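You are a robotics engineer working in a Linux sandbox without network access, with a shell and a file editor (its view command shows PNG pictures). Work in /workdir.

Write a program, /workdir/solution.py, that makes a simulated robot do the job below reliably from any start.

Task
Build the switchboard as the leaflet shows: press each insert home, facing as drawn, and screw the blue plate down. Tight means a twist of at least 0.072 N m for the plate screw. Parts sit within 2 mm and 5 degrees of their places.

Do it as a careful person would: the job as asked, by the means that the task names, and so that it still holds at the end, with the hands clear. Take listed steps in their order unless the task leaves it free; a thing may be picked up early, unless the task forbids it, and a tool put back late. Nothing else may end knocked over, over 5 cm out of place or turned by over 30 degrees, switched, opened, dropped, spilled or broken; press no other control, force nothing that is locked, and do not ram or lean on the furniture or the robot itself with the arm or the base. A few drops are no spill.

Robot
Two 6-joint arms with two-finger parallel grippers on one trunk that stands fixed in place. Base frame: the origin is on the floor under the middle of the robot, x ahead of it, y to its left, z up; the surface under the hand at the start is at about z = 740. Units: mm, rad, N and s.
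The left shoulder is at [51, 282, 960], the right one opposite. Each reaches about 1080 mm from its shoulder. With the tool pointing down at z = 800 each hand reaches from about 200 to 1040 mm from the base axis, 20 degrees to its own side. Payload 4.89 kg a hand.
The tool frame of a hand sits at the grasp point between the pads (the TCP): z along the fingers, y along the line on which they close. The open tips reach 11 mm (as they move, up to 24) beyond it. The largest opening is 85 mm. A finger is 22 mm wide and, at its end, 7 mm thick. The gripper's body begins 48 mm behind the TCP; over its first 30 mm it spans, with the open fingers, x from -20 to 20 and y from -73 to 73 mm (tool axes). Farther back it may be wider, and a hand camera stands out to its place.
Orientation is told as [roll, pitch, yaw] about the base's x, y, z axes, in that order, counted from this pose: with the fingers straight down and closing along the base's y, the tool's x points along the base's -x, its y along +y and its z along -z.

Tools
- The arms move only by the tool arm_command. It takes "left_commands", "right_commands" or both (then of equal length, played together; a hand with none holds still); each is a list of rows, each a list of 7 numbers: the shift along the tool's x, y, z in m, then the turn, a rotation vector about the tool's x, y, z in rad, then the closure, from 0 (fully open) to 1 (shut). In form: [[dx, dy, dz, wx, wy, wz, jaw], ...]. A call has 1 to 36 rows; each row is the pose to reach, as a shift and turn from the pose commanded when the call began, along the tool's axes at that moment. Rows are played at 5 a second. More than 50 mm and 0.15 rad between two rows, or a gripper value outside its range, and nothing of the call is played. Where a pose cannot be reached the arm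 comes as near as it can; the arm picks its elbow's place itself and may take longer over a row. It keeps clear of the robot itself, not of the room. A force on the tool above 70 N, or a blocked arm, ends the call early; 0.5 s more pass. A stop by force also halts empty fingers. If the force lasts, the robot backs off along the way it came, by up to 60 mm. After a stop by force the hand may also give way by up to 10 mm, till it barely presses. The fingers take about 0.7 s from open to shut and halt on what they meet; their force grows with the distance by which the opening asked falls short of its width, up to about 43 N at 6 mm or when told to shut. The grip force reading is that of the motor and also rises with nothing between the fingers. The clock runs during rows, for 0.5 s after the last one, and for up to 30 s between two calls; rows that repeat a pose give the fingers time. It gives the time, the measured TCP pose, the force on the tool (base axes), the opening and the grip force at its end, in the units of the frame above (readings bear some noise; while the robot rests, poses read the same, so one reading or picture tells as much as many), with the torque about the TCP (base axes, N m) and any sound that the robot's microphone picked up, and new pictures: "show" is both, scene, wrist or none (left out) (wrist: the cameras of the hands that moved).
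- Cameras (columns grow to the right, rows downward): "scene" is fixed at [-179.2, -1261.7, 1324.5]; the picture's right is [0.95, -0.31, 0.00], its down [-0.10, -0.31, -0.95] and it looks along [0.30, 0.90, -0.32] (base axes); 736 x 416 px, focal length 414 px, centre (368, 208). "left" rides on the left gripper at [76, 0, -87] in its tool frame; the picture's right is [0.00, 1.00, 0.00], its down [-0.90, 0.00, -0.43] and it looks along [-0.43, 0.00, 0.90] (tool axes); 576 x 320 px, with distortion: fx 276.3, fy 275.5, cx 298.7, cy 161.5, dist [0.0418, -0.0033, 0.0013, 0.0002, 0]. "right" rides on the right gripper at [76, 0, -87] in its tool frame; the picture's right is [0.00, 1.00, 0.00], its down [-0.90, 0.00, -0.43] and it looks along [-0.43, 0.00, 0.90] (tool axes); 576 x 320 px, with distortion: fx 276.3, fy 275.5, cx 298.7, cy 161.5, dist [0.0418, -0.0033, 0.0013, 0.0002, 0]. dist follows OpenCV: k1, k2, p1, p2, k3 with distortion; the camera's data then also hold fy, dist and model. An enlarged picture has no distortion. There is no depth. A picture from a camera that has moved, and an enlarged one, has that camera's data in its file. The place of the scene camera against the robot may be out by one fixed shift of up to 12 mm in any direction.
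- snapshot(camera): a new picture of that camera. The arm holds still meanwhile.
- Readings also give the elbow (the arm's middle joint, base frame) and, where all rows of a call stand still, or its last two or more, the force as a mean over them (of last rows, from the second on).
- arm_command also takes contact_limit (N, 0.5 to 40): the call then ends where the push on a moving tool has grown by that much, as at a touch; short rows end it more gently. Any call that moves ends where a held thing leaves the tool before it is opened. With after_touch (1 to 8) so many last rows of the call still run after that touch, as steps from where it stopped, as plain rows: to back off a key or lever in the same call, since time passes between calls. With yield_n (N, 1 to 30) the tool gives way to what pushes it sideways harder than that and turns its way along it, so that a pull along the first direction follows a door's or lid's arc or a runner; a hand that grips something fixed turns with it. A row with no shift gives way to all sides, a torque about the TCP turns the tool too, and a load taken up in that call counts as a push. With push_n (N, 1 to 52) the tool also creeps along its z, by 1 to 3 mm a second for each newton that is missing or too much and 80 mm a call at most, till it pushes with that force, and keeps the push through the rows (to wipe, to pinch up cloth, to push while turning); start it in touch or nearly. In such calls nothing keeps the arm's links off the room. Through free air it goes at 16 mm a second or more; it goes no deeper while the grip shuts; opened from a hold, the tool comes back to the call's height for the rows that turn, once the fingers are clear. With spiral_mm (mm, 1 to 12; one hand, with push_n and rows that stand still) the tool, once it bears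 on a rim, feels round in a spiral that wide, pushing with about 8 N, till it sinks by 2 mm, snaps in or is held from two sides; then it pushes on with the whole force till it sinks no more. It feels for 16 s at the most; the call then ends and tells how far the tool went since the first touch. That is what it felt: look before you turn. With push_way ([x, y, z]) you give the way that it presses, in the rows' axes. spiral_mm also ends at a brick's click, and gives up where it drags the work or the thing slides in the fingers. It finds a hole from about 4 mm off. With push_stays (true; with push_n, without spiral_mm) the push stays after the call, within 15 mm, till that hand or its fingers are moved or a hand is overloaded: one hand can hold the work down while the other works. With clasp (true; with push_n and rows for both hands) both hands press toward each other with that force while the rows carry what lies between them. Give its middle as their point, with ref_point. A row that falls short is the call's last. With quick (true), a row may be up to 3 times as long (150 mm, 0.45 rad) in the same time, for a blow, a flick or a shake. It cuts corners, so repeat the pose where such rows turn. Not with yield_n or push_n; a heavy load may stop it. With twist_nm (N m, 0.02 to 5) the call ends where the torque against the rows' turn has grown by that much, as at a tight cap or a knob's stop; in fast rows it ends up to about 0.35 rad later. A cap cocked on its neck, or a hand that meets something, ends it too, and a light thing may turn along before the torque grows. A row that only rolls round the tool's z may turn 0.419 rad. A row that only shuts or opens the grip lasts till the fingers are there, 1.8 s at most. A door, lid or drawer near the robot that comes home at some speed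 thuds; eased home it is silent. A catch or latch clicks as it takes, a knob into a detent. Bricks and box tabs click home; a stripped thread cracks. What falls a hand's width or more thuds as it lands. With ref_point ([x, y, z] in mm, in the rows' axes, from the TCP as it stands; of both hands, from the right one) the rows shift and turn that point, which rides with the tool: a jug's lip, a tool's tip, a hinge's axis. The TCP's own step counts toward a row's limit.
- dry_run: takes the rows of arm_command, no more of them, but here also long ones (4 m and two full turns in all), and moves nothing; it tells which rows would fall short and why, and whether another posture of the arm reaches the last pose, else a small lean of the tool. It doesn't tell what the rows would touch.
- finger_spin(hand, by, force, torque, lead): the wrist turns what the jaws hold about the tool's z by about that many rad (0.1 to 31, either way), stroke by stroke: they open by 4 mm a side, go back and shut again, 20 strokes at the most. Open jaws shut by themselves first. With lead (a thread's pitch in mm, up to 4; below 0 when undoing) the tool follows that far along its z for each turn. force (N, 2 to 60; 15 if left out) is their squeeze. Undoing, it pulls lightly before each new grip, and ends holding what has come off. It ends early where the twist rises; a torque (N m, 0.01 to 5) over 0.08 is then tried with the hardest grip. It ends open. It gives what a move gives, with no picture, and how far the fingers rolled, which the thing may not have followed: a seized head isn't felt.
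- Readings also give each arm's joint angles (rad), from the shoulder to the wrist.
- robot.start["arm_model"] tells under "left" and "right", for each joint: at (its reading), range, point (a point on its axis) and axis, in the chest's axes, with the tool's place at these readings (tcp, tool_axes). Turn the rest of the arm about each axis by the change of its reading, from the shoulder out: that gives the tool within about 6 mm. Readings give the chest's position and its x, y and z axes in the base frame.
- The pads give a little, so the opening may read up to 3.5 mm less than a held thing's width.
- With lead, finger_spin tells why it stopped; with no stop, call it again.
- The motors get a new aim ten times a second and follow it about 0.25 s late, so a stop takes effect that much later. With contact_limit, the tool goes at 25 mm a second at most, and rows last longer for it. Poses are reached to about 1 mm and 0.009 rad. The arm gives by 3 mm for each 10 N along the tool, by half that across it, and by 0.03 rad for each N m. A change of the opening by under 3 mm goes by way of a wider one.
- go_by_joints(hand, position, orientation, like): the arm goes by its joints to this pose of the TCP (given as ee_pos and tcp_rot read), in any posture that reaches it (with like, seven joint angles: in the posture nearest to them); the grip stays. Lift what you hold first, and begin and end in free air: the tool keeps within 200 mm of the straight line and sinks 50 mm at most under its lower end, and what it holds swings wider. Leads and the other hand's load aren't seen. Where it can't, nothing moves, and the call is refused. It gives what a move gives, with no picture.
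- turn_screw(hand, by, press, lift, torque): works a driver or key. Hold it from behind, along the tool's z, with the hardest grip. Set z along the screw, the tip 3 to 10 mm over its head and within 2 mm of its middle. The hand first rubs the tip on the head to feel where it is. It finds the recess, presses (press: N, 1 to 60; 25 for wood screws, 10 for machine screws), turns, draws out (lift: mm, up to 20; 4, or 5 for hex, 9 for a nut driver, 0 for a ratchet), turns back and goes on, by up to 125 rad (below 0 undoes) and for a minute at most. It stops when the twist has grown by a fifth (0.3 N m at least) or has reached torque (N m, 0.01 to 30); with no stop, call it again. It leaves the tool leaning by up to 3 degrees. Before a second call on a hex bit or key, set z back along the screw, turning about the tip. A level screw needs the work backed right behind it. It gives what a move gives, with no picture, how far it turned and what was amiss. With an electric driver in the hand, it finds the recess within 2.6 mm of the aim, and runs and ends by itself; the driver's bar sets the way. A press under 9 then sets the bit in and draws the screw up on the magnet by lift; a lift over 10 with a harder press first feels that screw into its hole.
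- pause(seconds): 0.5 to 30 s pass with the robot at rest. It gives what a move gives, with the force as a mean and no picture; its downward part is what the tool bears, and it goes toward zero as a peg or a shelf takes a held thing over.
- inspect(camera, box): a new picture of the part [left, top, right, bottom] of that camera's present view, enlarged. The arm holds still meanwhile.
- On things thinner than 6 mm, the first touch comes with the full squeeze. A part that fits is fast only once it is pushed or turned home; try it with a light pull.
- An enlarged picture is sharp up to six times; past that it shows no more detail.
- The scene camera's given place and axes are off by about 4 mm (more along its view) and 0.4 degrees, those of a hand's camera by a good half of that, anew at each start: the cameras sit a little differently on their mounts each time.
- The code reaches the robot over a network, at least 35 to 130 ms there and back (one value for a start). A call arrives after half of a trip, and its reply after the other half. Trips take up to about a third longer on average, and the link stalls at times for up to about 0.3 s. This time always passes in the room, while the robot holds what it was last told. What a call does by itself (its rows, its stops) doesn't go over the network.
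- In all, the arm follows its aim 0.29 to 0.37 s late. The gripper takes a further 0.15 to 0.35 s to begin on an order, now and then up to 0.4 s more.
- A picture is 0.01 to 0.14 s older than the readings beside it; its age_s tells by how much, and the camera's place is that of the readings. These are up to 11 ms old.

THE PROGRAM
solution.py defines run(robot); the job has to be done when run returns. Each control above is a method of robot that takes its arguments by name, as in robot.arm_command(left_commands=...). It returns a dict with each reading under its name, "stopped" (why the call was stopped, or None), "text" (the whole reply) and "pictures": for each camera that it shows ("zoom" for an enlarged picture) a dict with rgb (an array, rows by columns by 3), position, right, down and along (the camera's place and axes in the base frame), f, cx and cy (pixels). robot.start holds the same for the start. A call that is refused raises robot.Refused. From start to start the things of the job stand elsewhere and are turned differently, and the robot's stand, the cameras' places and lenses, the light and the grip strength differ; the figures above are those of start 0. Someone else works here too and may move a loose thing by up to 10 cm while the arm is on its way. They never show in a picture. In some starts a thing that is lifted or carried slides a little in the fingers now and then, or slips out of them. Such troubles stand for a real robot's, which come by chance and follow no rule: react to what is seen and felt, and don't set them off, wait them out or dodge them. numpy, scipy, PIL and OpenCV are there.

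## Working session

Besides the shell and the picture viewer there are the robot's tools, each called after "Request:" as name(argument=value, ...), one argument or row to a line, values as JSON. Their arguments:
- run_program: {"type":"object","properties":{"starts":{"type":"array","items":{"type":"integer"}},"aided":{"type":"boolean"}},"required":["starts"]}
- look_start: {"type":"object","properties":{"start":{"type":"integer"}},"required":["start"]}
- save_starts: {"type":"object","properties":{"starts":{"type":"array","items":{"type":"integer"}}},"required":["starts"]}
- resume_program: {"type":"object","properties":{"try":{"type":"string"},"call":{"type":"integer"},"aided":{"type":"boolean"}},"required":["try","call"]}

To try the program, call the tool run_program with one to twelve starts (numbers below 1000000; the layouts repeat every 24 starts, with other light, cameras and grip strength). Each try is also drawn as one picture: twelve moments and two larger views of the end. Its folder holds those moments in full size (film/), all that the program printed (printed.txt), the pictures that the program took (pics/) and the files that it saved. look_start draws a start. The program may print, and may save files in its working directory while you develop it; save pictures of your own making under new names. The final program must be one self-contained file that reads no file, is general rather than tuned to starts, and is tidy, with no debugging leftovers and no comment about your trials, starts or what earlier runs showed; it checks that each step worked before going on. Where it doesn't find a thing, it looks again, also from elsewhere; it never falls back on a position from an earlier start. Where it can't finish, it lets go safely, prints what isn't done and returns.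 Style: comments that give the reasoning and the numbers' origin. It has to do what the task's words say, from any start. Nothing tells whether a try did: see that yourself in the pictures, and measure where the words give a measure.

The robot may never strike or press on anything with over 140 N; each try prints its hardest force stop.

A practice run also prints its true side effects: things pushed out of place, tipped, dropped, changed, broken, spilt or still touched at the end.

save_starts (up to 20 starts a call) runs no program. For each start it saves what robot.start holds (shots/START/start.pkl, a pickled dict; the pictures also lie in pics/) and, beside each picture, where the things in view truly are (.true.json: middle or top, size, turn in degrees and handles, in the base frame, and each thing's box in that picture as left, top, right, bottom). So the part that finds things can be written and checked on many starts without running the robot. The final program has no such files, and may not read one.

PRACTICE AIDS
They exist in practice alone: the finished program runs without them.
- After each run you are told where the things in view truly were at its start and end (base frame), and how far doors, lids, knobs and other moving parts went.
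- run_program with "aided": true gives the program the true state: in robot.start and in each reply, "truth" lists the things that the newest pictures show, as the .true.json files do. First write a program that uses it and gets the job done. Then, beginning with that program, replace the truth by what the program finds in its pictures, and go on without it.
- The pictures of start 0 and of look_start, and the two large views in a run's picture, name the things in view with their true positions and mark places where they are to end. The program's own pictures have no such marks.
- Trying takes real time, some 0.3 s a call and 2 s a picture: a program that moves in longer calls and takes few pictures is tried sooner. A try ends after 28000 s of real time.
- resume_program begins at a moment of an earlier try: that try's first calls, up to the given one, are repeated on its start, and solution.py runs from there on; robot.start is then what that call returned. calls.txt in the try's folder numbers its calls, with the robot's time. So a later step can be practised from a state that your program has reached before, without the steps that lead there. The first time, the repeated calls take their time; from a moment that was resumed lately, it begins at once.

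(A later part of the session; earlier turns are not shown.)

Request:
run_program(
  starts=[5,13],
  aided=true,
)

```text
start 5: the program ran to its end; ended at 704 s after 386 calls; force stops 0; side effects: none; picture: runs/030_start5/film.png
truly, at the start (base frame, mm): wooden switchboard base middle [805.0, -52.0, 757.0], turned -98.0 degrees; blue face plate middle [797.0, -284.0, 746.0], turned 2.0 degrees; three pin socket middle [978.0, 13.0, 755.0], turned -78.0 degrees; three pin socket middle [650.0, 407.0, 755.0], turned 23.0 degrees; three pin socket middle [786.0, 355.0, 755.0], turned 19.0 degrees; iron regulator middle [884.0, 131.0, 759.0], turned 68.0 degrees; fuse base middle [801.0, 184.0, 755.0], turned 147.0 degrees; red main switch middle [667.0, 170.0, 757.0], turned 75.0 degrees; cream switch middle [779.0, 434.0, 757.0], turned -121.0 degrees; cream switch middle [813.0, 125.0, 757.0], turned 70.0 degrees; cream switch middle [650.0, 332.0, 757.0], turned 130.0 degrees; green pilot lamp middle [662.0, 260.0, 756.0], turned 114.0 degrees; black charging outlet middle [947.0, 296.0, 755.0], turned -138.0 degrees; white fuse bridge middle [716.0, 188.0, 752.0], turned -9.0 degrees; plate screw middle [742.0, 139.0, 750.0], turned 0.0 degrees; plate screw middle [953.0, -45.0, 750.0], turned 64.0 degrees
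truly, at the end (base frame, mm): wooden switchboard base middle [801.0, -60.0, 757.0], turned -98.0 degrees; blue face plate middle [801.0, -60.0, 780.0], turned -98.0 degrees; three pin socket middle [650.0, 407.0, 755.0], turned 23.0 degrees; three pin socket middle [786.0, 355.0, 755.0], turned 19.0 degrees; iron regulator middle [884.0, 131.0, 759.0], turned 68.0 degrees; fuse base middle [801.0, 184.0, 755.0], turned 147.0 degrees; red main switch middle [667.0, 170.0, 757.0], turned 75.0 degrees; cream switch middle [779.0, 434.0, 757.0], turned -121.0 degrees; cream switch middle [813.0, 125.0, 757.0], turned 70.0 degrees; cream switch middle [650.0, 332.0, 757.0], turned 130.0 degrees; green pilot lamp middle [662.0, 260.0, 756.0], turned 114.0 degrees; black charging outlet middle [947.0, 296.0, 755.0], turned -138.0 degrees; white fuse bridge middle [716.0, 188.0, 752.0], turned -9.0 degrees; plate screw middle [630.0, 49.0, 750.0], turned 121.0 degrees; plate screw middle [674.0, -146.0, 750.0], turned 38.0 degrees
715s real, 275 calls, 79 views
The screwdriver: the right arm stopped short (); trying again.
While getting clear: the right arm stopped short (stopped in row 9 (right hand):
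While getting clear: the right arm stopped short (stopped in row 8 (right hand):
While getting clear: the right arm stopped short (stopped in row 9 (right hand):
Stopped: the work with the screwdriver failed again and again.  Not put in: scre

start 13: the program ran to its end; ended at 768 s after 427 calls; force stops 0; side effects: sb rack was pushed out of place; picture: runs/030_start13/film.png
truly, at the start (base frame, mm): wooden switchboard base middle [713.0, -236.0, 757.0], turned -92.0 degrees; blue face plate middle [695.0, -492.0, 746.0], turned -8.0 degrees; three pin socket middle [786.0, 99.0, 755.0], turned -56.0 degrees; three pin socket middle [835.0, 4.0, 755.0], turned 81.0 degrees; three pin socket middle [860.0, 217.0, 755.0], turned 110.0 degrees; iron regulator middle [625.0, -17.0, 759.0], turned -178.0 degrees; fuse base middle [815.0, -67.0, 755.0], turned -161.0 degrees; red main switch middle [630.0, 131.0, 757.0], turned -173.0 degrees; cream switch middle [986.0, 88.0, 757.0], turned 82.0 degrees; cream switch middle [902.0, -170.0, 757.0], turned 133.0 degrees; cream switch middle [866.0, 133.0, 757.0], turned -20.0 degrees; green pilot lamp middle [731.0, 22.0, 756.0], turned -125.0 degrees; black charging outlet middle [554.0, -28.0, 755.0], turned 170.0 degrees; white fuse bridge middle [715.0, 106.0, 752.0], turned 100.0 degrees; plate screw middle [571.0, 132.0, 750.0], turned 142.0 degrees; plate screw middle [606.0, -296.0, 750.0], turned -65.0 degrees
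truly, at the end (base frame, mm): wooden switchboard base middle [579.0, -286.0, 757.0], turned -108.0 degrees; blue face plate middle [578.0, -286.0, 780.0], turned -108.0 degrees; three pin socket middle [786.0, 99.0, 755.0], turned -56.0 degrees; three pin socket middle [835.0, 4.0, 755.0], turned 81.0 degrees; three pin socket middle [860.0, 217.0, 755.0], turned 110.0 degrees; iron regulator middle [625.0, -17.0, 759.0], turned -178.0 degrees; red main switch middle [630.0, 131.0, 757.0], turned -173.0 degrees; cream switch middle [986.0, 88.0, 757.0], turned 82.0 degrees; cream switch middle [902.0, -170.0, 757.0], turned 133.0 degrees; cream switch middle [866.0, 133.0, 757.0], turned -20.0 degrees; green pilot lamp middle [731.0, 22.0, 756.0], turned -125.0 degrees; black charging outlet middle [554.0, -28.0, 755.0], turned 170.0 degrees; white fuse bridge middle [715.0, 106.0, 752.0], turned 100.0 degrees; plate screw middle [571.0, 132.0, 750.0], turned 142.0 degrees; plate screw middle [618.0, -86.0, 750.0], turned 55.0 degrees; plate screw middle [866.0, -299.0, 750.0], turned 19.0 degrees
789s real, 305 calls, 88 views
The screwdriver: the right arm stopped short (); trying again.
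While getting clear: the right arm stopped short (stopped in row 3 (right hand):
While getting clear: the right arm stopped short (stopped in row 3 (right hand):
While getting clear: the right arm stopped short (stopped in row 2 (right hand):
Stopped: the work with the screwdriver failed again and again.  Not put in: scre
```

```bash
cd /workdir; for d in runs/030*; do echo == $d; grep " K \|!" $d/out.txt | cut -c1-300 | sed 's/  */ /g' | head -34; done
```

```text
== runs/030_start13
 286 K A 8.0 0.14 h5.9 hov [-0.4 0.5 4.3] seen-tip [-0.3 0.1] seen-S [-0. -0.4] dA [ 0.6 1.1 -6.7] FA [0.3 0.7 6.7] FB [ 0.8 -0.4 8.1] F [ 0.8 -0.4] e [1. 0.1] ang [ -0.2 -0.3 -100.8] tw0.04 [(148.0, 775.0)] [ 73.3 0.4 106. ] 713.0 -236.6 739.7 y-92.1
 298 K A 8.0 0.14 h5.8 hov [-1.2 -0.1 -0.2] seen-tip [0. 0.2] seen-S [-0.3 -0.2] dA [ 0.4 0.5 -7.1] FA [-1.3 0.7 6.8] FB [-0.8 -0.1 8. ] F [-0.8 -0.1] e [0.7 0.1] ang [ -0.8 -0.6 -100.7] tw0.02 [(52.0, 775.0)] [ 73.7 0.3 105.6] 713.2 -236.6 739.7 y-92.2
 310 K A 8.0 0.14 h5.8 hov [-0.7 -0. -0.9] seen-tip [ 1. -0.3] seen-S [-0.8 -0.2] dA [ 0.5 0.9 -6.1] FA [-1.6 0. 7.4] FB [-1.1 -0.7 8.1] F [-1.1 -0.7] e [ 1.1 -0.2] ang [ -0.3 -0.6 -100.8] tw0.01 [(-36.0, 775.0)] [ 74.2 0.5 105.1] 713.2 -236.7 739.7 y-92.4
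 321 K A 8.0 0.14 h5.8 hov [ 0.1 1.4 -0.4] seen-tip [ 0.7 -0.5] seen-S [-1.2 0.2] dA [-0.1 1.3 -5.8] FA [-0.5 1.9 6.5] FB [-0.2 -0.7 8.3] F [-0.2 -0.7] e [ 1.3 -0.1] ang [ -0.3 -0.5 -101. ] tw-0.03 [(-126.0, 775.0)] [ 74.9 0.6 104.5] 712.9 -236.4 739.7 y-92.5
 335 K D 8.0 0.14 h5.8 hov [-0.1 0.9 0.1] seen-tip [ 0.3 -0.2] seen-S [-0.6 -0.2] dA [ 0.3 1.2 -6. ] FA [-0.5 -1.3 6.7] FB [-1.6 -0.7 7.4] F [-0.2 0.6] e [1.2 0.1] ang [ -0.2 -0.6 -100.8] tw-0.01 [(144.0, 775.0)] [ 75.5 0.5 104. ] 713.1 -236.7 739.7 y-92.6
 347 K D 8.0 0.14 h5.7 hov [-0.9 1.2 -0. ] seen-tip [ 1.3 -0.4] seen-S [-1. -0.4] dA [ 0.3 0.9 -5.7] FA [-0.6 -1.2 6.3] FB [-0.9 0.4 8.8] F [-0.3 0.5] e [ 0.9 -0. ] ang [ -0.4 -0.5 -100.8] tw0.04 [(54.0, 774.0)] [ 76. 0.5 103.6] 713.0 -236.8 739.7 y-92.8
 360 K D 8.0 0.14 h6.0 hov [-1. 0.8 0.5] seen-tip [ 1.2 -0.1] seen-S [-1. -0.7] dA [ 0.1 1. -5.6] FA [0. 0. 6.2] FB [-0.3 -0.8 7.7] F [-0.4 -1.2] e [0.7 0.1] ang [ -0.2 -0.6 -100.8] tw0.02 [(-36.0, 774.0)] [ 76.4 0.5 103.2] 713.1 -236.9 739.7 y-92.9
 375 K D 8.0 0.14 h5.7 hov [-1. 0.8 -0.3] seen-tip [1.2 0. ] seen-S [-0.9 -0.9] dA [ 0.3 0.9 -6.3] FA [ 0.1 -0.5 6.2] FB [ 0.4 -0.1 7.5] F [ 0.7 -0.4] e [ 0.8 -0.1] ang [ -0.4 -0.8 -101.2] tw-0.02 [(-126.0, 774.0)] [ 76.8 0.5 102.8] 713.4 -236.9 739.7 y-93.0
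 386 K B 8.0 0.14 h5.8 hov [-0.4 1.8 0.3] seen-tip [1.6 0.1] seen-S [-1.2 -1. ] dA [-0.3 0.9 -5.8] FA [ 0.3 -1.2 7.2] FB [-0.3 0.1 7.9] F [-0.3 0.1] e [0.8 0.4] ang [ -0.4 -0.7 -100.7] tw0.01 [(143.0, 774.0)] [ 77.2 0.2 102.5] 713.4 -236.9 739.7 y-93.2
 398 K B 8.0 0.14 h5.9 hov [-0.9 0.5 0.5] seen-tip [ 1.7 -0. ] seen-S [-1.2 -1.3] dA [ 0. 0.8 -5.8] FA [0.1 0.3 6.8] FB [-1.2 0.6 7.5] F [-1.2 0.6] e [1.1 0.5] ang [ -0.5 -0.8 -101.1] tw-0.01 [(52.0, 774.0)] [ 77.8 -0.1 102. ] 713.4 -237.0 739.7 y-93.3
 409 K B 8.0 0.14 h5.9 hov [-0.7 -0.8 0.2] seen-tip [ 1.8 -0.2] seen-S [-1.2 -1. ] dA [ 0. 1.1 -6.1] FA [ 0.7 -0.2 6.9] FB [ 1.1 -0.2 8.3] F [ 1.1 -0.2] e [ 1. -0.] ang [ -0.6 -0.9 -100.8] tw0.00 [(-34.0, 773.0)] [ 78.3 -0.1 101.5] 713.8 -237.1 739.7 y-93.4
 421 K B 8.0 0.14 h5.9 hov [-0.9 0.5 -0.3] seen-tip [ 1.9 -0.2] seen-S [-1.3 -1.1] dA [ 0.2 0.6 -7. ] FA [ 0.7 -0.8 7.1] FB [-0.3 -0.6 7.4] F [-0.3 -0.6] e [ 0.6 -0. ] ang [ -0.5 -1. -101.1] tw0.01 [(-129.0, 773.0)] [ 78.7 -0.1 101.2] 713.4 -237.1 739.7 y-93.5
 434 K C 8.0 0.14 h5.9 hov [-0.7 0.5 -0.7] seen-tip [ 2.3 -0.5] seen-S [-1.6 -1.4] dA [ 0.3 1.1 -6. ] FA [-0.5 0.3 7.4] FB [-4.1 -4. 7.2] F [-4.1 -4. ] e [1.1 0.6] ang [ 1.1 -0.6 -101. ] tw0.02 [(145.0, 773.0)] [ 79.2 -0.5 100.7] 713.3 -237.4 739.7 y-93.6
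 447 K C 8.0 0.14 h8.6 hov [2.8 3.4 0.2] seen-tip [ 2.1 -0.5] seen-S [-0.6 -0.9] dA [-0.4 0.1 -4.5] FA [-0.5 -0.6 7.1] FB [-1.1 -1. 8.7] F [-1.1 -1. ] e [0.9 0.2] ang [ -0.3 -0.5 -101. ] tw-0.01 [(145.0, 773.0)] [ 79.7 -0.7 100.2] 714.8 -237.2 739.7 y-93.5
 469 K C 8.0 0.14 h3.0 hov [-0.3 -0.2 3.7] seen-tip [ 0.2 -0.3] seen-S [-0. -0.4] dA [ 0.8 1.4 -9.2] FA [-0.3 1.5 6.8] FB [2. 1.4 6.6] F [2. 1.4] e [ 1.5 -0.4] ang [ -1.9 -0.4 -100.7] tw-0.04 [(51.0, 773.0)] [ 82.1 0. 102.2] 713.4 -236.0 739.6 y-91.9
 482 K C 8.0 0.14 h2.7 hov [-3.3 -0.9 -0.7] seen-tip [-1.2 -0.6] seen-S [-0. -0.8] dA [-1.3 -0.4 -6.4] FA [-0.1 0.3 6.7] FB [-2.4 -2.3 5.9] F [-2.4 -2.3] e [ 0.6 -0.1] ang [ -0.2 -0.4 -101.2] tw0.00 [(-37.0, 773.0)] [ 82.4 0.1 101.9] 713.2 -236.8 739.6 y-91.9
 495 K D 8.0 0.14 h2.7 hov [ 2.2 1.5 -0.3] seen-tip [-0.5 -0.6] seen-S [0. 0.5] dA [ 1.1 1.8 -6.9] FA [0.6 0.8 6.6] FB [-1.2 -0.5 7.9] F [-0.1 -1. ] e [ 1.1 -0.1] ang [ -0.3 -0.4 -100.9] tw-0.01 [(-126.0, 772.0)] [ 83. 0.1 101.4] 711.8 -236.4 739.6 y-92.0
 506 K D 8.0 0.14 h2.6 hov [0. 0.5 0.2] seen-tip [-0.5 -0.8] seen-S [-1. -0.5] dA [ 0.2 0.7 -6.9] FA [-0.7 -0.3 5.5] FB [ 0. -0.6 6.9] F [ 0.1 -0.5] e [ 0.8 -0.2] ang [ 0. -0.5 -100.8] tw0.03 [(144.0, 772.0)] [ 83.4 0.2 101. ] 711.4 -236.5 739.6 y-92.1
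 519 K D 8.0 0.14 h4.8 hov [-0.8 1.3 -0.4] seen-tip [-5.4 -0.3] seen-S [-0.6 -0.5] dA [ 0.4 0.3 -4.6] FA [ 0.2 -0.4 6.3] FB [-1.2 0. 9.2] F [0.4 0.6] e [-0. 0.7] ang [ 0.5 -0.3 -100.4] tw0.01 [(65.0, 772.0)] [ 83.4 -0.2 101. ] 711.7 -236.5 739.6 y-92.1
 534 K D 8.0 0.14 h0.5 hov [-1.5 -0.3 -0.4] seen-tip [-4.7 -0.9] seen-S [-1.2 -1. ] dA [ 1. 0.4 -6.3] FA [-0.1 0. 6.2] FB [1.4 1.7 6.7] F [0. 1.4] e [-0.5 0.8] ang [ 0. 0.2 -100.7] tw0.02 [(16.0, 772.0)] [ 83.1 -0.8 101.3] 712.2 -236.9 739.6 y-92.1
 548 K D 8.0 0.14 h0.5 hov [-1.7 -0.3 -0.8] seen-tip [-4.4 -1.3] seen-S [-3.4 -0.5] dA [ 1.1 0.5 -7.1] FA [-0.9 0.4 8.6] FB [2. 0.3 5.5] F [ 0.6 -0.2] e [0.1 0.6] ang [ 0.2 -0.6 -100.7] tw0.02 [(16.0, 772.0)] [ 83.2 -1.2 101.2] 712.0 -235.8 739.6 y-92.2
 563 K D 8.0 0.14 h-8.4 hov [-1.3 0.6 -1.1] seen-tip [-3.6 -1.9] seen-S [-5.2 -0.6] dA [ 0.1 0.4 -6.8] FA [-0.9 -0.4 6.9] FB [ 1.4 -1.4 -0.9] F [-0.1 0. ] e [0.1 0.4] ang [ -0.1 -0.2 -100.8] tw0.02 [(16.0, 772.0)] [ 83.2 -1.4 101.2] 712.0 -235.7 739.6 y-92.3
 590 K D 8.0 0.14 h3.0 hov [-0.1 0.9 4.2] seen-tip [ 0.6 -0.2] seen-S [-0.9 0.2] dA [ 0.9 1. -4.6] FA [-0.8 -0.2 6.4] FB [ 1.5 -2. 7.8] F [-1.3 -0.1] e [ 0.9 -0.2] ang [ -0.4 -0.6 -100.7] tw0.01 [(-61.0, 772.0)] [ 80.5 1.1 104.7] 711.7 -235.7 739.6 y-92.4
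 602 K D 8.0 0.14 h2.1 hov [-1.2 1.6 -0.1] seen-tip [-1.9 0.3] seen-S [-0.3 -1.6] dA [-0.5 -0.9 -7.1] FA [-0.7 -0.3 4.8] FB [-0.2 -0.6 7.7] F [-0.3 0.5] e [-0.3 0.2] ang [ -0.2 -0.3 -100.8] tw0.01 [(-132.0, 772.0)] [ 80.4 1. 104.9] 711.7 -236.8 739.6 y-92.5
 615 K D 8.0 0.14 h2.0 hov [-1.2 0.1 -0.3] seen-tip [-1.3 -0.3] seen-S [-0.9 -0.7] dA [ 0.2 0.3 -6.2] FA [-0.8 0.2 7.4] FB [ 0.3 -1.8 8.5] F [-0.2 -0.7] e [0.8 0. ] ang [ -0.2 -0.6 -100.8] tw0.01 [(143.0, 771.0)] [ 80.8 0.9 104.5] 711.2 -236.5 739.6 y-92.6
 630 K D 8.0 0.14 h1.9 hov [-0.4 0.7 0.3] seen-tip [-0.4 -0.4] seen-S [-1. -0.5] dA [ 0.7 1.1 -6.8] FA [-0.9 0.6 7.6] FB [ 0.5 -1.1 9.5] F [-0.4 -0.5] e [ 1. -0.1] ang [ -0.5 -0.8 -100.8] tw0.02 [(51.0, 771.0)] [ 81.3 1. 104.1] 711.3 -236.6 739.6 y-92.6
 641 K D 8.0 0.14 h1.7 hov [-0.3 0.5 0.6] seen-tip [-2.3 -0.2] seen-S [-0.8 -0.9] dA [ 0.3 0.1 -6.3] FA [0.7 0.3 6.9] FB [-0.6 -2.2 8.4] F [ 0.1 -1.3] e [ 0.6 -0.1] ang [ -0.6 -0.5 -100.6] tw0.03 [(-41.0, 771.0)] [ 81.6 1.1 103.8] 711.5 -236.8 739.6 y-92.7
 653 K D 8.0 0.14 h1.6 hov [-0.2 -0. -0.5] seen-tip [-1. -0.8] seen-S [-1. -0.5] dA [ 0.5 0.5 -6.3] FA [0. 0.7 7.6] FB [0.2 0.3 1.1] F [-0.7 -0.9] e [ 0.4 -0.2] ang [ -0.8 -0.8 -99.9] tw0.06 : the torque grew by [(-125.0, 771.0)] [ 81.8 1.2 103.6] 711.2 -236.6 739.6 y-92.7
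 663 K D 8.0 0.14 h1.7 hov [0.1 0.2 0.1] seen-tip [-0.7 -0.3] seen-S [-1. -0.3] dA [ 0.2 0.8 -6.3] FA [-0.3 0.3 7.1] FB [ 0.1 -0.7 0.9] F [-1.2 0.1] e [0. 0.] ang [ -0.2 0.1 -23. ] tw-0.00 the torque grew by [(-143.0, 771.0)] [ 81.8 1.2 103.6] 711.5 -236.5 739.6 y-92.7
 671 K D 8.0 0.14 h1.8 hov [ 0.3 -0.3 0.6] seen-tip [ 0.1 -0.3] seen-S [-1.3 -1.5] dA [ 0.6 0.4 -5.9] FA [-0.2 1.7 6.1] FB [ 0.2 -0.6 1.1] F [-1. 0.1] e [0. 0.] ang [ -0.4 -0.5 -32.1] tw-0.01 the torque grew by [(-152.0, 771.0)] [ 81.8 1.2 103.6] 711.5 -236.9 739.6 y-92.7
 679 K D 8 0.2 h1.7 hov [ 0.1 -0.4 0.1] seen-tip [ 0.2 -0.4] seen-S [-2.1 -1.6] dA [ 0.1 0.8 -6.3] FA [-0.8 0.5 6.4] FB [ 0.3 -0.8 1.6] F [-0.2 -0.8] e [0. 0.] ang [ -0.5 -0.4 -39.8] tw-0.03 the torque grew by [(-162.0, 771.0)] [ 81.8 1.2 103.6] 711.2 -236.8 739.6 y-92.7
 687 K D 8 0.2 h2.2 hov [ 0.4 0.4 -1.2] seen-tip [-4.3 -0.3] seen-S [-3.1 -1.5] dA [ 0.3 0. -6.8] FA [ 0.4 -1.4 6.1] FB [ 0.3 -0.5 -0.8] F [-0.4 -0.3] e [0. 0.] ang [ 0.2 0.7 -25.5] tw-0.03 the torque grew by [(-145.0, 771.0)] [ 81.8 1.2 103.6] 711.1 -236.8 739.6 y-92.7
 696 K D 8 0.3 h1.9 hov [ 0.1 -0.1 0.5] seen-tip [-3.7 -0.3] seen-S [-2. -3.4] dA [ 1.5 0. -6.3] FA [-0.4 0.1 6.7] FB [-0.9 -0.5 0.2] F [-0.9 -0.4] e [0. 0.] ang [ -0.2 -0.1 -46.2] tw-0.02 the torque grew by [(-162.0, 771.0)] [ 81.8 1.2 103.6] 712.1 -237.0 739.6 y-92.7
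 705 K D 15 0.3 h1.7 hov [ 0.3 -0.2 0.3] seen-tip [-2.7 -0.4] seen-S [-2.1 -4.5] dA [ 3.3 1.5 -6.3] FA [ 0.3 0.6 14.8] FB [-1. -1.7 0.4] F [ 0.9 -1.4] e [0. 0.] ang [ -0.2 -0.7 -50.9] tw0.03 the torque grew by [(-172.0, 771.0)] [ 81.8 1.2 103.6] 712.3 -237.1 739.6 y-92.7
== runs/030_start5
 255 K A 8.0 0.14 h5.7 hov [ 0.1 -0.1 3.4] seen-tip [1.1 0.4] seen-S [-0.6 0.4] dA [-0.1 2.2 -6.6] FA [-0.4 1.9 6.4] FB [-0.5 -2.6 8.1] F [-0.5 -2.6] e [ 2.7 -1.2] ang [ -0.9 -1.1 -101.2] tw-0.00 [(175.0, 775.0)] [ 72.9 -0.2 107.1] 807.5 -51.9 739.8 y-97.1
 266 K A 8.0 0.14 h5.7 hov [-0.9 2.5 -0.8] seen-tip [0.4 0.4] seen-S [0.1 1.7] dA [-0.3 2.5 -7. ] FA [-0.8 1.1 6.1] FB [-1.5 -1.1 9.2] F [-1.5 -1.1] e [ 1.7 -0.7] ang [ -0.5 -1.2 -100.9] tw0.06 [(79.0, 775.0)] [ 73.7 0.3 106.4] 807.4 -51.5 739.8 y-97.0
 277 K A 8.0 0.14 h5.7 hov [-1.2 0.6 -0.7] seen-tip [-0. 1.2] seen-S [0.9 0.8] dA [-0.3 1.3 -5.6] FA [-2.3 0.9 7.1] FB [-1.1 0.3 6.5] F [-1.1 0.3] e [1.2 0.1] ang [ -0.1 -0.7 -100.7] tw-0.05 [(-9.0, 775.0)] [ 74.4 0.2 105.8] 807.7 -51.7 739.8 y-96.9
 288 K A 8.0 0.14 h5.9 hov [-0.5 0.4 -0.3] seen-tip [0.3 1. ] seen-S [0.9 0.5] dA [-0.1 1.5 -5.8] FA [-0.9 0.7 6.4] FB [-1.2 -1.6 7.4] F [-1.2 -1.6] e [ 1.5 -0.4] ang [ -0.3 -0.8 -100.9] tw0.03 [(-99.0, 775.0)] [ 75.2 0.5 105.1] 808.1 -52.0 739.8 y-96.8
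 301 K D 8.0 0.14 h5.5 hov [-1.3 1.2 -0.9] seen-tip [-0.2 0.9] seen-S [0.8 0.6] dA [-0.3 1.2 -6. ] FA [-1.8 0.7 7.9] FB [ 0.3 -1.4 6.5] F [-0.7 -0.2] e [1. 0.1] ang [ 0. -0.7 -100.7] tw0.03 [(170.0, 775.0)] [ 75.7 0.4 104.7] 807.9 -52.0 739.8 y-96.7
 314 K D 8.0 0.14 h5.8 hov [-0.8 0.5 -0.3] seen-tip [0.1 1.3] seen-S [1. 0.6] dA [-0.2 0.9 -5.6] FA [0.3 0.1 7.4] FB [-0.4 -0.7 6.5] F [ 0.3 -0.2] e [ 0.9 -0.3] ang [ -0. -0.6 -100.9] tw-0.00 [(82.0, 774.0)] [ 76.2 0.6 104.3] 808.1 -51.7 739.8 y-96.7
 326 K D 8.0 0.14 h5.6 hov [-1.3 0.6 -0.6] seen-tip [-0.9 2. ] seen-S [1.3 0.9] dA [-0.3 0.7 -6.3] FA [-0.4 0. 7.3] FB [ 1.2 -0.4 7. ] F [1.2 0.1] e [0.7 0.4] ang [ 0.1 -0.5 -101. ] tw0.02 [(-11.0, 774.0)] [ 76.6 0.4 103.9] 808.2 -51.5 739.8 y-96.6
 340 K D 8.0 0.14 h5.7 hov [-1.4 0.5 -0.5] seen-tip [0. 1.1] seen-S [0.3 1.2] dA [-0.5 1.2 -5.9] FA [0.5 1. 5.7] FB [-0.2 -0.4 6.4] F [-0.1 -0.9] e [ 1.3 -0.1] ang [ -0.1 -0.8 -100.6] tw0.02 [(-96.0, 774.0)] [ 77.2 0.5 103.4] 807.4 -51.3 739.8 y-96.5
 350 K B 8.0 0.14 h5.8 hov [-0.8 1.1 -0.8] seen-tip [0.1 1.4] seen-S [0.8 1. ] dA [-0.5 1.1 -7.2] FA [-0.8 1. 7.2] FB [-0.2 0.4 6.9] F [-0.2 0.4] e [1.1 0.2] ang [ 0.1 -1. -100.9] tw-0.00 [(167.0, 774.0)] [ 77.8 0.4 102.9] 807.6 -51.6 739.8 y-96.5
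 362 K B 8.0 0.14 h5.6 hov [-0.6 -1.1 -0.5] seen-tip [0.6 1.3] seen-S [0.7 0.8] dA [-0.1 0.7 -6.3] FA [ 0.1 -0.8 5.9] FB [1.8 1.8 6.7] F [1.8 1.8] e [0.7 0.1] ang [ 0. -0.7 -100.5] tw-0.02 [(84.0, 774.0)] [ 78.1 0.3 102.5] 807.4 -51.8 739.8 y-96.4
 373 K B 8.0 0.14 h5.6 hov [-1.8 -0.9 -0.7] seen-tip [0.1 1.3] seen-S [-0.1 1. ] dA [-0.4 0.7 -7. ] FA [-0.5 0.6 6.5] FB [-0.6 0.2 6.5] F [-0.6 0.2] e [ 0.8 -0.4] ang [ 0. -0.9 -100.5] tw0.02 [(-7.0, 773.0)] [ 78.6 0.6 102.2] 806.8 -51.6 739.8 y-96.4
 383 K B 8.0 0.14 h5.5 hov [ 0.4 -0.3 -0.7] seen-tip [0.1 1.4] seen-S [1. 1.2] dA [-0.3 0.9 -7.1] FA [-0.3 -0.4 7.2] FB [-1. 0. 6.9] F [-1. 0.] e [0.9 0.1] ang [ -0. -1. -100.9] tw0.05 [(-103.0, 773.0)] [ 79.1 0.6 101.7] 807.1 -51.8 739.8 y-96.4
 394 K C 8.0 0.14 h5.4 hov [-0.5 -1. -0.1] seen-tip [0.6 1.5] seen-S [0.6 1. ] dA [-0.6 1. -6. ] FA [-0.9 0.6 7.2] FB [-1.2 -2.2 7.1] F [-1.2 -2.2] e [1.4 0.5] ang [ 0.8 -1.2 -100.7] tw0.00 [(170.0, 773.0)] [ 79.8 0.2 101.1] 806.6 -52.1 739.8 y-96.5
 405 K C 8.0 0.14 h5.3 hov [ 1.1 1.3 -0. ] seen-tip [0.4 0.6] seen-S [0.3 2.1] dA [-0.2 1.6 -6.1] FA [0.3 1.2 7.1] FB [ 0.9 -1.8 6.8] F [ 0.9 -1.8] e [ 1. -0.3] ang [ -1.1 -0.3 -100.9] tw-0.03 [(80.0, 773.0)] [ 80.4 0.5 100.6] 806.5 -51.5 739.8 y-96.5
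 416 K C 8.0 0.14 h5.2 hov [-2.1 1.7 -0.7] seen-tip [0.2 1.6] seen-S [0.2 1.4] dA [-0.8 0.9 -6.1] FA [-0.3 0.2 7.8] FB [ 0.6 -0.4 7.6] F [ 0.6 -0.4] e [ 0.7 -0.3] ang [ -0.4 -0.3 -100.9] tw-0.01 [(-11.0, 773.0)] [ 80.7 0.7 100.3] 805.9 -51.8 739.8 y-96.5
 426 K C 8.0 0.14 h5.5 hov [-0.4 -0.1 -0.5] seen-tip [0.3 1.1] seen-S [0.2 1. ] dA [-0.7 0.9 -6.2] FA [0.8 2.1 7.5] FB [2.2 0. 7.5] F [2.2 0. ] e [-2.3 -2.9] ang [ -3. 1.5 -100.8] tw0.00 [(-100.0, 772.0)] [ 80.1 1.9 100.9] 805.1 -52.0 739.8 y-96.4
 441 K D 8.0 0.14 h2.8 hov [-2.1 -0.2 -0.5] seen-tip [-4.1 2. ] seen-S [ 3.9 -2.1] dA [ 0.4 0.7 -9.6] FA [-0.6 -0.7 8.4] FB [1.4 3.5 6.8] F [1.3 2.5] e [-1.3 2.6] ang [ 1.6 0.1 -100.6] tw0.03 [(-106.0, 772.0)] [ 79.5 0.5 101.3] 803.8 -53.0 739.8 y-96.4
 456 K D 8.0 0.14 h-34.3 hov [-1.3 -3.8 -1. ] seen-tip [-3.9 -0.2] seen-S [ 1.1 -5.7] dA [ 0.5 -0.1 -20.4] FA [ 0.8 0.9 -1.2] FB [1.3 2.1 8.4] F [1.9 1.5] e [-1.2 2.8] ang [ 1.4 -0.2 -100.8] tw0.03 [(-106.0, 772.0)] [ 79. -0.9 101.7] 803.7 -53.3 739.8 y-96.3
 480 K D 8.0 0.14 h2.1 hov [-0.4 0.8 3.9] seen-tip [0.2 0.4] seen-S [-0.1 2.2] dA [-0.4 1.1 -4. ] FA [ 1.2 -1.5 7.3] FB [-0.1 -3.1 9.2] F [ 0. -3.6] e [ 1.5 -0.7] ang [ -0.4 -0.8 -101.2] tw0.01 [(169.0, 772.0)] [ 76.2 0.9 107.7] 804.2 -54.2 740.1 y-95.6
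 494 K D 8.0 0.14 h2.0 hov [-0.8 1.1 0. ] seen-tip [-2. 2.] seen-S [ 1. -0.8] dA [-0.5 0.4 -5.9] FA [-0.5 0.4 6.3] FB [ 1.8 -1.8 8.3] F [ 0.4 -0.9] e [1. 0.1] ang [ -0. -1. -100.7] tw0.02 [(83.0, 772.0)] [ 76.7 0.8 107.2] 803.9 -55.7 740.1 y-95.5
 508 K D 8.0 0.14 h2.0 hov [-0.6 -0.1 -0.5] seen-tip [-2.6 1.4] seen-S [ 1.5 -0.4] dA [ 0.2 0.4 -7. ] FA [-0.1 -0.2 6.2] FB [-0.6 -1.8 9. ] F [-0.9 -1. ] e [0.9 0.3] ang [ -0.2 -0.7 -100.7] tw-0.02 [(-7.0, 772.0)] [ 77.2 0.6 106.8] 804.1 -55.9 740.1 y-95.5
 521 K D 8.0 0.14 h1.9 hov [-0.8 0.3 -0.4] seen-tip [-1.4 1.1] seen-S [1. 0.3] dA [ 0.1 0.8 -7.1] FA [-0.3 0.3 6.7] FB [ 1.1 -1.6 7.2] F [ 0.4 -1.4] e [ 0.7 -0.1] ang [ -0.2 -0.8 -100.9] tw0.02 [(-96.0, 772.0)] [ 77.6 0.7 106.5] 804.3 -55.6 740.1 y-95.5
 534 K D 8.0 0.14 h1.6 hov [-1. -0.3 -1.2] seen-tip [-2.1 1.3] seen-S [0.9 0.1] dA [-0.1 0.5 -7. ] FA [-0.6 0.3 7.7] FB [ 0.3 -1.5 7.1] F [ 0.3 -1. ] e [0.8 0.3] ang [ -0.2 -0.7 -100.6] tw0.01 [(167.0, 771.0)] [ 78. 0.5 106.2] 804.5 -55.6 740.1 y-95.4
 547 K D 8.0 0.14 h1.8 hov [-1.2 0.1 -0.9] seen-tip [-1.2 0.8] seen-S [0.2 0.5] dA [-0.6 1.1 -5.8] FA [-1.3 -0.3 7.6] FB [ 0.3 -2.6 9.1] F [ 0.4 -1.5] e [ 1.1 -0. ] ang [ -0. -0.3 -100.6] tw0.03 [(84.0, 771.0)] [ 78.6 0.5 105.7] 804.2 -55.5 740.1 y-95.4
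 560 K D 8.0 0.14 h1.7 hov [-1.4 0.7 -0.4] seen-tip [-1.4 1. ] seen-S [ 0.7 -0.1] dA [-0.6 0.6 -6.9] FA [-0.8 0.7 7.3] FB [ 1.1 -1.6 9.3] F [ 0. -1.] e [1.1 0.3] ang [ -0. -0.7 -100.6] tw0.01 [(-7.0, 771.0)] [ 79.2 0.3 105.2] 804.8 -55.9 740.1 y-95.3
 574 K D 8.0 0.14 h1.5 hov [-0.9 0.5 -0.2] seen-tip [-1.7 0.7] seen-S [0.9 0.7] dA [ 0.1 1. -7.1] FA [0. 1. 6.5] FB [ 0. -0.8 -0.1] F [-0.7 -1.1] e [ 0.4 -0.1] ang [ -0. -0.9 -100.3] tw0.03 : the torque grew by [(-93.0, 771.0)] [ 79.4 0.4 105.1] 805.0 -55.5 740.1 y-95.2
 583 K D 8.0 0.14 h1.5 hov [ 0.3 0.5 -0.7] seen-tip [-1.3 0.9] seen-S [1.6 0.4] dA [ 0.6 1.1 -6.7] FA [-0.2 1.2 7.6] FB [1.3 0.3 0.2] F [-0.9 0. ] e [0. 0.] ang [ 0.2 -0.4 -20.5] tw0.05 the torque grew by [(-110.0, 771.0)] [ 79.4 0.4 105.1] 805.8 -55.3 740.1 y-95.1
 591 K D 8.0 0.14 h1.4 hov [-0.4 -0.3 -0.2] seen-tip [-1.9 1.5] seen-S [ 1.2 -0.4] dA [ 0.2 0.4 -6.3] FA [-0.4 0.3 6.3] FB [ 0.4 1. -0.1] F [-0.8 -1. ] e [0. 0.] ang [ 0.3 0.2 -30.6] tw0.04 the torque grew by [(-120.0, 771.0)] [ 79.4 0.4 105.1] 806.0 -55.0 740.1 y-95.1
 599 K D 8 0.2 h1.3 hov [-0.3 0.1 -0.8] seen-tip [-1.3 1.1] seen-S [ 0.6 -0.7] dA [-0.3 0.7 -6.2] FA [-1.1 0.2 7. ] FB [ 0.2 0.4 -1.3] F [ 0.7 -0.7] e [0. 0.] ang [ 0. -0.3 -41.1] tw0.04 the torque grew by [(-129.0, 771.0)] [ 79.4 0.4 105.1] 805.9 -55.0 740.1 y-95.0
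 611 K D 8 0.2 h1.5 hov [-1.1 0.5 -0.8] seen-tip [-1.1 2. ] seen-S [ 0.5 -1.3] dA [-1.3 0.3 -6. ] FA [-0.4 0.3 7.2] FB [ 0.2 -1.4 -1. ] F [-0.6 -2.2] e [0. 0.] ang [ 0.1 -0.6 -50.1] tw0.05 the torque grew by [(-138.0, 771.0)] [ 79.4 0.4 105.1] 805.6 -54.8 740.1 y-95.0
 622 K D 8 0.3 h1.1 hov [-1.2 0.6 -0.9] seen-tip [-0.9 2.2] seen-S [ 1.1 -1.5] dA [-0.6 1.3 -6.5] FA [-0.4 0.1 6.8] FB [ 0.2 -0.2 -1.6] F [-1.5 -1.4] e [ 1.3 -0. ] ang [ -0.1 -0. -59. ] tw0.01 : the torque grew by [(-146.0, 771.0)] [ 80.1 0.4 104.5] 806.0 -55.0 740.1 y-94.9
 634 K D 15 0.3 h0.7 hov [-0.2 0.9 -0.6] seen-tip [-1.1 2.2] seen-S [ 0.8 -1.2] dA [-0.1 2.3 -6.4] FA [-0.2 -0.3 13.8] FB [-0.1 0.2 0.1] F [-0.4 0.5] e [2. 0.1] ang [ -0.2 -0.6 -67.2] tw0.06 : the torque grew by [(-155.0, 771.0)] [ 81.2 0.3 103.6] 805.6 -54.5 740.1 y-95.0
 647 K D 20 0.45 h-0.4 hov [-1.9 0. -4.8] seen-tip [-1.7 2.2] seen-S [-0.9 -1.3] dA [ 1.5 1.5 -4.2] FA [ 0. 0.3 18.3] FB [ 0.6 -0.4 -0.7] F [ 0.3 -0.5] e [ 1.4 -0.5] ang [ -0.1 -0.4 -74.3] tw0.01 : the torque grew by [(-161.0, 771.0)] [ 82. 0.7 103. ] 804.5 -54.0 740.1 y-95.1
 660 K D 30 0.6 h-1.9 hov [-4. 2.3 -6.8] seen-tip [-0.5 0.9] seen-S [-3.5 -1.5] dA [ 0.9 0.8 -7.2] FA [-0.6 1.9 26.8] FB [ 0.9 -0.6 0.6] F [3.9 0.8] e [4.3 2.6] ang [ 1.3 -1.5 -58.2] tw-0.01 the torque grew by [(-143.0, 771.0)] [ 83. -0.1 102.2] 804.3 -54.1 740.1 y-95.2
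```

```bash
cd /workdir; for d in runs/030*; do echo == $d; tail -n 32 $d/out.txt | cut -c1-260 | sed 's/  */ /g' | grep -v " fit \| rec "; done; tail -n 22 runs/030_start13/calls.txt | cut -c1-250
```

```text
== runs/030_start13
 730 K D 30 0.6 h-0.4 hov [-3.9 1.5 -6.4] seen-tip [2. 1.7] seen-S [-10.7 -6.3] dA [ 4.3 4.2 -4.9] FA [ 1.6 3. 28.4] FB [ 0.4 -4. 28.9] F [-0.5 -2. ] e [ 3.8 -0.4] ang [ -1.3 -2.2 -101. ] tw0.25 [(-126.0, 771.0)] [ 84. 1.8 101.6] 713.4 -236.1 
The screwdriver: the right arm stopped short (); trying again.
 733 > recover
 733 > set_down right (651.0 -388.6 745.8 y150.0 t86.6)
 738 < check_hold right -> None [ 84. 1.8 101.6 -62.9 -2.4 -168. ]
 740 ! set_down the right arm stopped short (stopped in row 3 (right hand): the force on the tool changed by as much as was asked; the commanded pose now lies on the row's line, as far along as the tool got)
While getting clear: the right arm stopped short (stopped in row 3 (right hand): the force on the tool changed by as much as was asked; the commanded pose now lies on the row's line, as far along as the tool got)
 740 > set_down right (571.0 -388.6 745.8 y150.0 t86.6)
 743 < check_hold right -> None [ 84. 1.8 101.6 -62.9 -2.4 -168. ]
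 745 ! set_down the right arm stopped short (stopped in row 3 (right hand): the force on the tool changed by as much as was asked; the commanded pose now lies on the row's line, as far along as the tool got)
While getting clear: the right arm stopped short (stopped in row 3 (right hand): the force on the tool changed by as much as was asked; the commanded pose now lies on the row's line, as far along as the tool got)
 745 > set_down right (491.0 -348.6 745.8 y150.0 t86.6)
 748 < check_hold right -> None [ 84. 1.8 101.6 -62.9 -2.4 -168. ]
 750 ! set_down the right arm stopped short (stopped in row 2 (right hand): the force on the tool changed by as much as was asked; the commanded pose now lies on the row's line, as far along as the tool got)
While getting clear: the right arm stopped short (stopped in row 2 (right hand): the force on the tool changed by as much as was asked; the commanded pose now lies on the row's line, as far along as the tool got)
 758 < push 3 36 -> None tq-0.21 [605.9 -411.6 816.5 y-28 l0.80] F[3.9 0.1 0.2] w24.8 
 761 < grip 34.00 -> None tq-0.02 [604.8 -412.7 815.5 y-28 l0.81] F[-0.4 0.2 0.4] w34.7 
 762 ! use the work with the screwdriver failed again and again
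Stopped: the work with the screwdriver failed again and again. Not put in: screwdriver. Screws tight: 0 of 4.
 762 > recover
== runs/030_start5
 660 K D 30 0.6 h-1.9 hov [-4. 2.3 -6.8] seen-tip [-0.5 0.9] seen-S [-3.5 -1.5] dA [ 0.9 0.8 -7.2] FA [-0.6 1.9 26.8] FB [ 0.9 -0.6 0.6] F [3.9 0.8] e [4.3 2.6] ang [ 1.3 -1.5 -58.2] tw-0.01 the torque grew by [(-143.0, 771.0)] [ 83. -0.1 102.2]
The screwdriver: the right arm stopped short (); trying again.
 663 > recover
 663 > set_down right (597.2 -240.0 745.8 y180.0 t86.6)
 669 < check_hold right -> None [ 83. -0.1 102.2 58.7 -0.1 170.1]
 671 ! set_down the right arm stopped short (stopped in row 9 (right hand): the force on the tool changed by as much as was asked; the commanded pose now lies on the row's line, as far along as the tool got)
While getting clear: the right arm stopped short (stopped in row 9 (right hand): the force on the tool changed by as much as was asked; the commanded pose now lies on the row's line, as far along as the tool got)
 671 > set_down right (597.2 -240.0 745.8 y180.0 t86.6)
 675 < check_hold right -> None [ 83. -0.1 102.2 58.7 -0.1 170.1]
 677 ! set_down the right arm stopped short (stopped in row 8 (right hand): the force on the tool changed by as much as was asked; the commanded pose now lies on the row's line, as far along as the tool got)
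While getting clear: the right arm stopped short (stopped in row 8 (right hand): the force on the tool changed by as much as was asked; the commanded pose now lies on the row's line, as far along as the tool got)
 677 > set_down right (597.2 -240.0 745.8 y180.0 t86.6)
 681 < check_hold right -> None [ 83. -0.1 102.2 58.7 -0.1 170.1]
 684 ! set_down the right arm stopped short (stopped in row 9 (right hand): the force on the tool changed by as much as was asked; the commanded pose now lies on the row's line, as far along as the tool got)
While getting clear: the right arm stopped short (stopped in row 9 (right hand): the force on the tool changed by as much as was asked; the commanded pose now lies on the row's line, as far along as the tool got)
 692 < push 3 36 -> None tq0.00 [729.3 -239.0 773.7 y0 l0.84] F[-0.3 -0.5 3.2] w26.4 
 695 < grip 34.00 -> None tq0.00 [728.5 -239.6 773.9 y0 l0.85] F[-0.6 -0.1 0.6] w34.4 
 696 ! use the work with the screwdriver failed again and again
Stopped: the work with the screwdriver failed again and again. Not put in: screwdriver. Screws tight: 0 of 4.
 696 > recover
406 727.9 s arm_command
407 729.5 s arm_command
408 729.5 s snapshot
409 732.7 s arm_command
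410 737.0 s arm_command
411 738.1 s arm_command
412 738.2 s inspect
413 739.8 s arm_command
414 742.0 s arm_command
415 743.2 s arm_command
416 743.3 s inspect
417 744.8 s arm_command
418 747.2 s arm_command
419 748.4 s arm_command
420 748.5 s inspect
421 749.8 s arm_command
422 757.8 s arm_command
423 758.9 s arm_command
424 760.9 s arm_command
425 762.4 s arm_command
426 764.0 s arm_command
427 768.3 s arm_command
```

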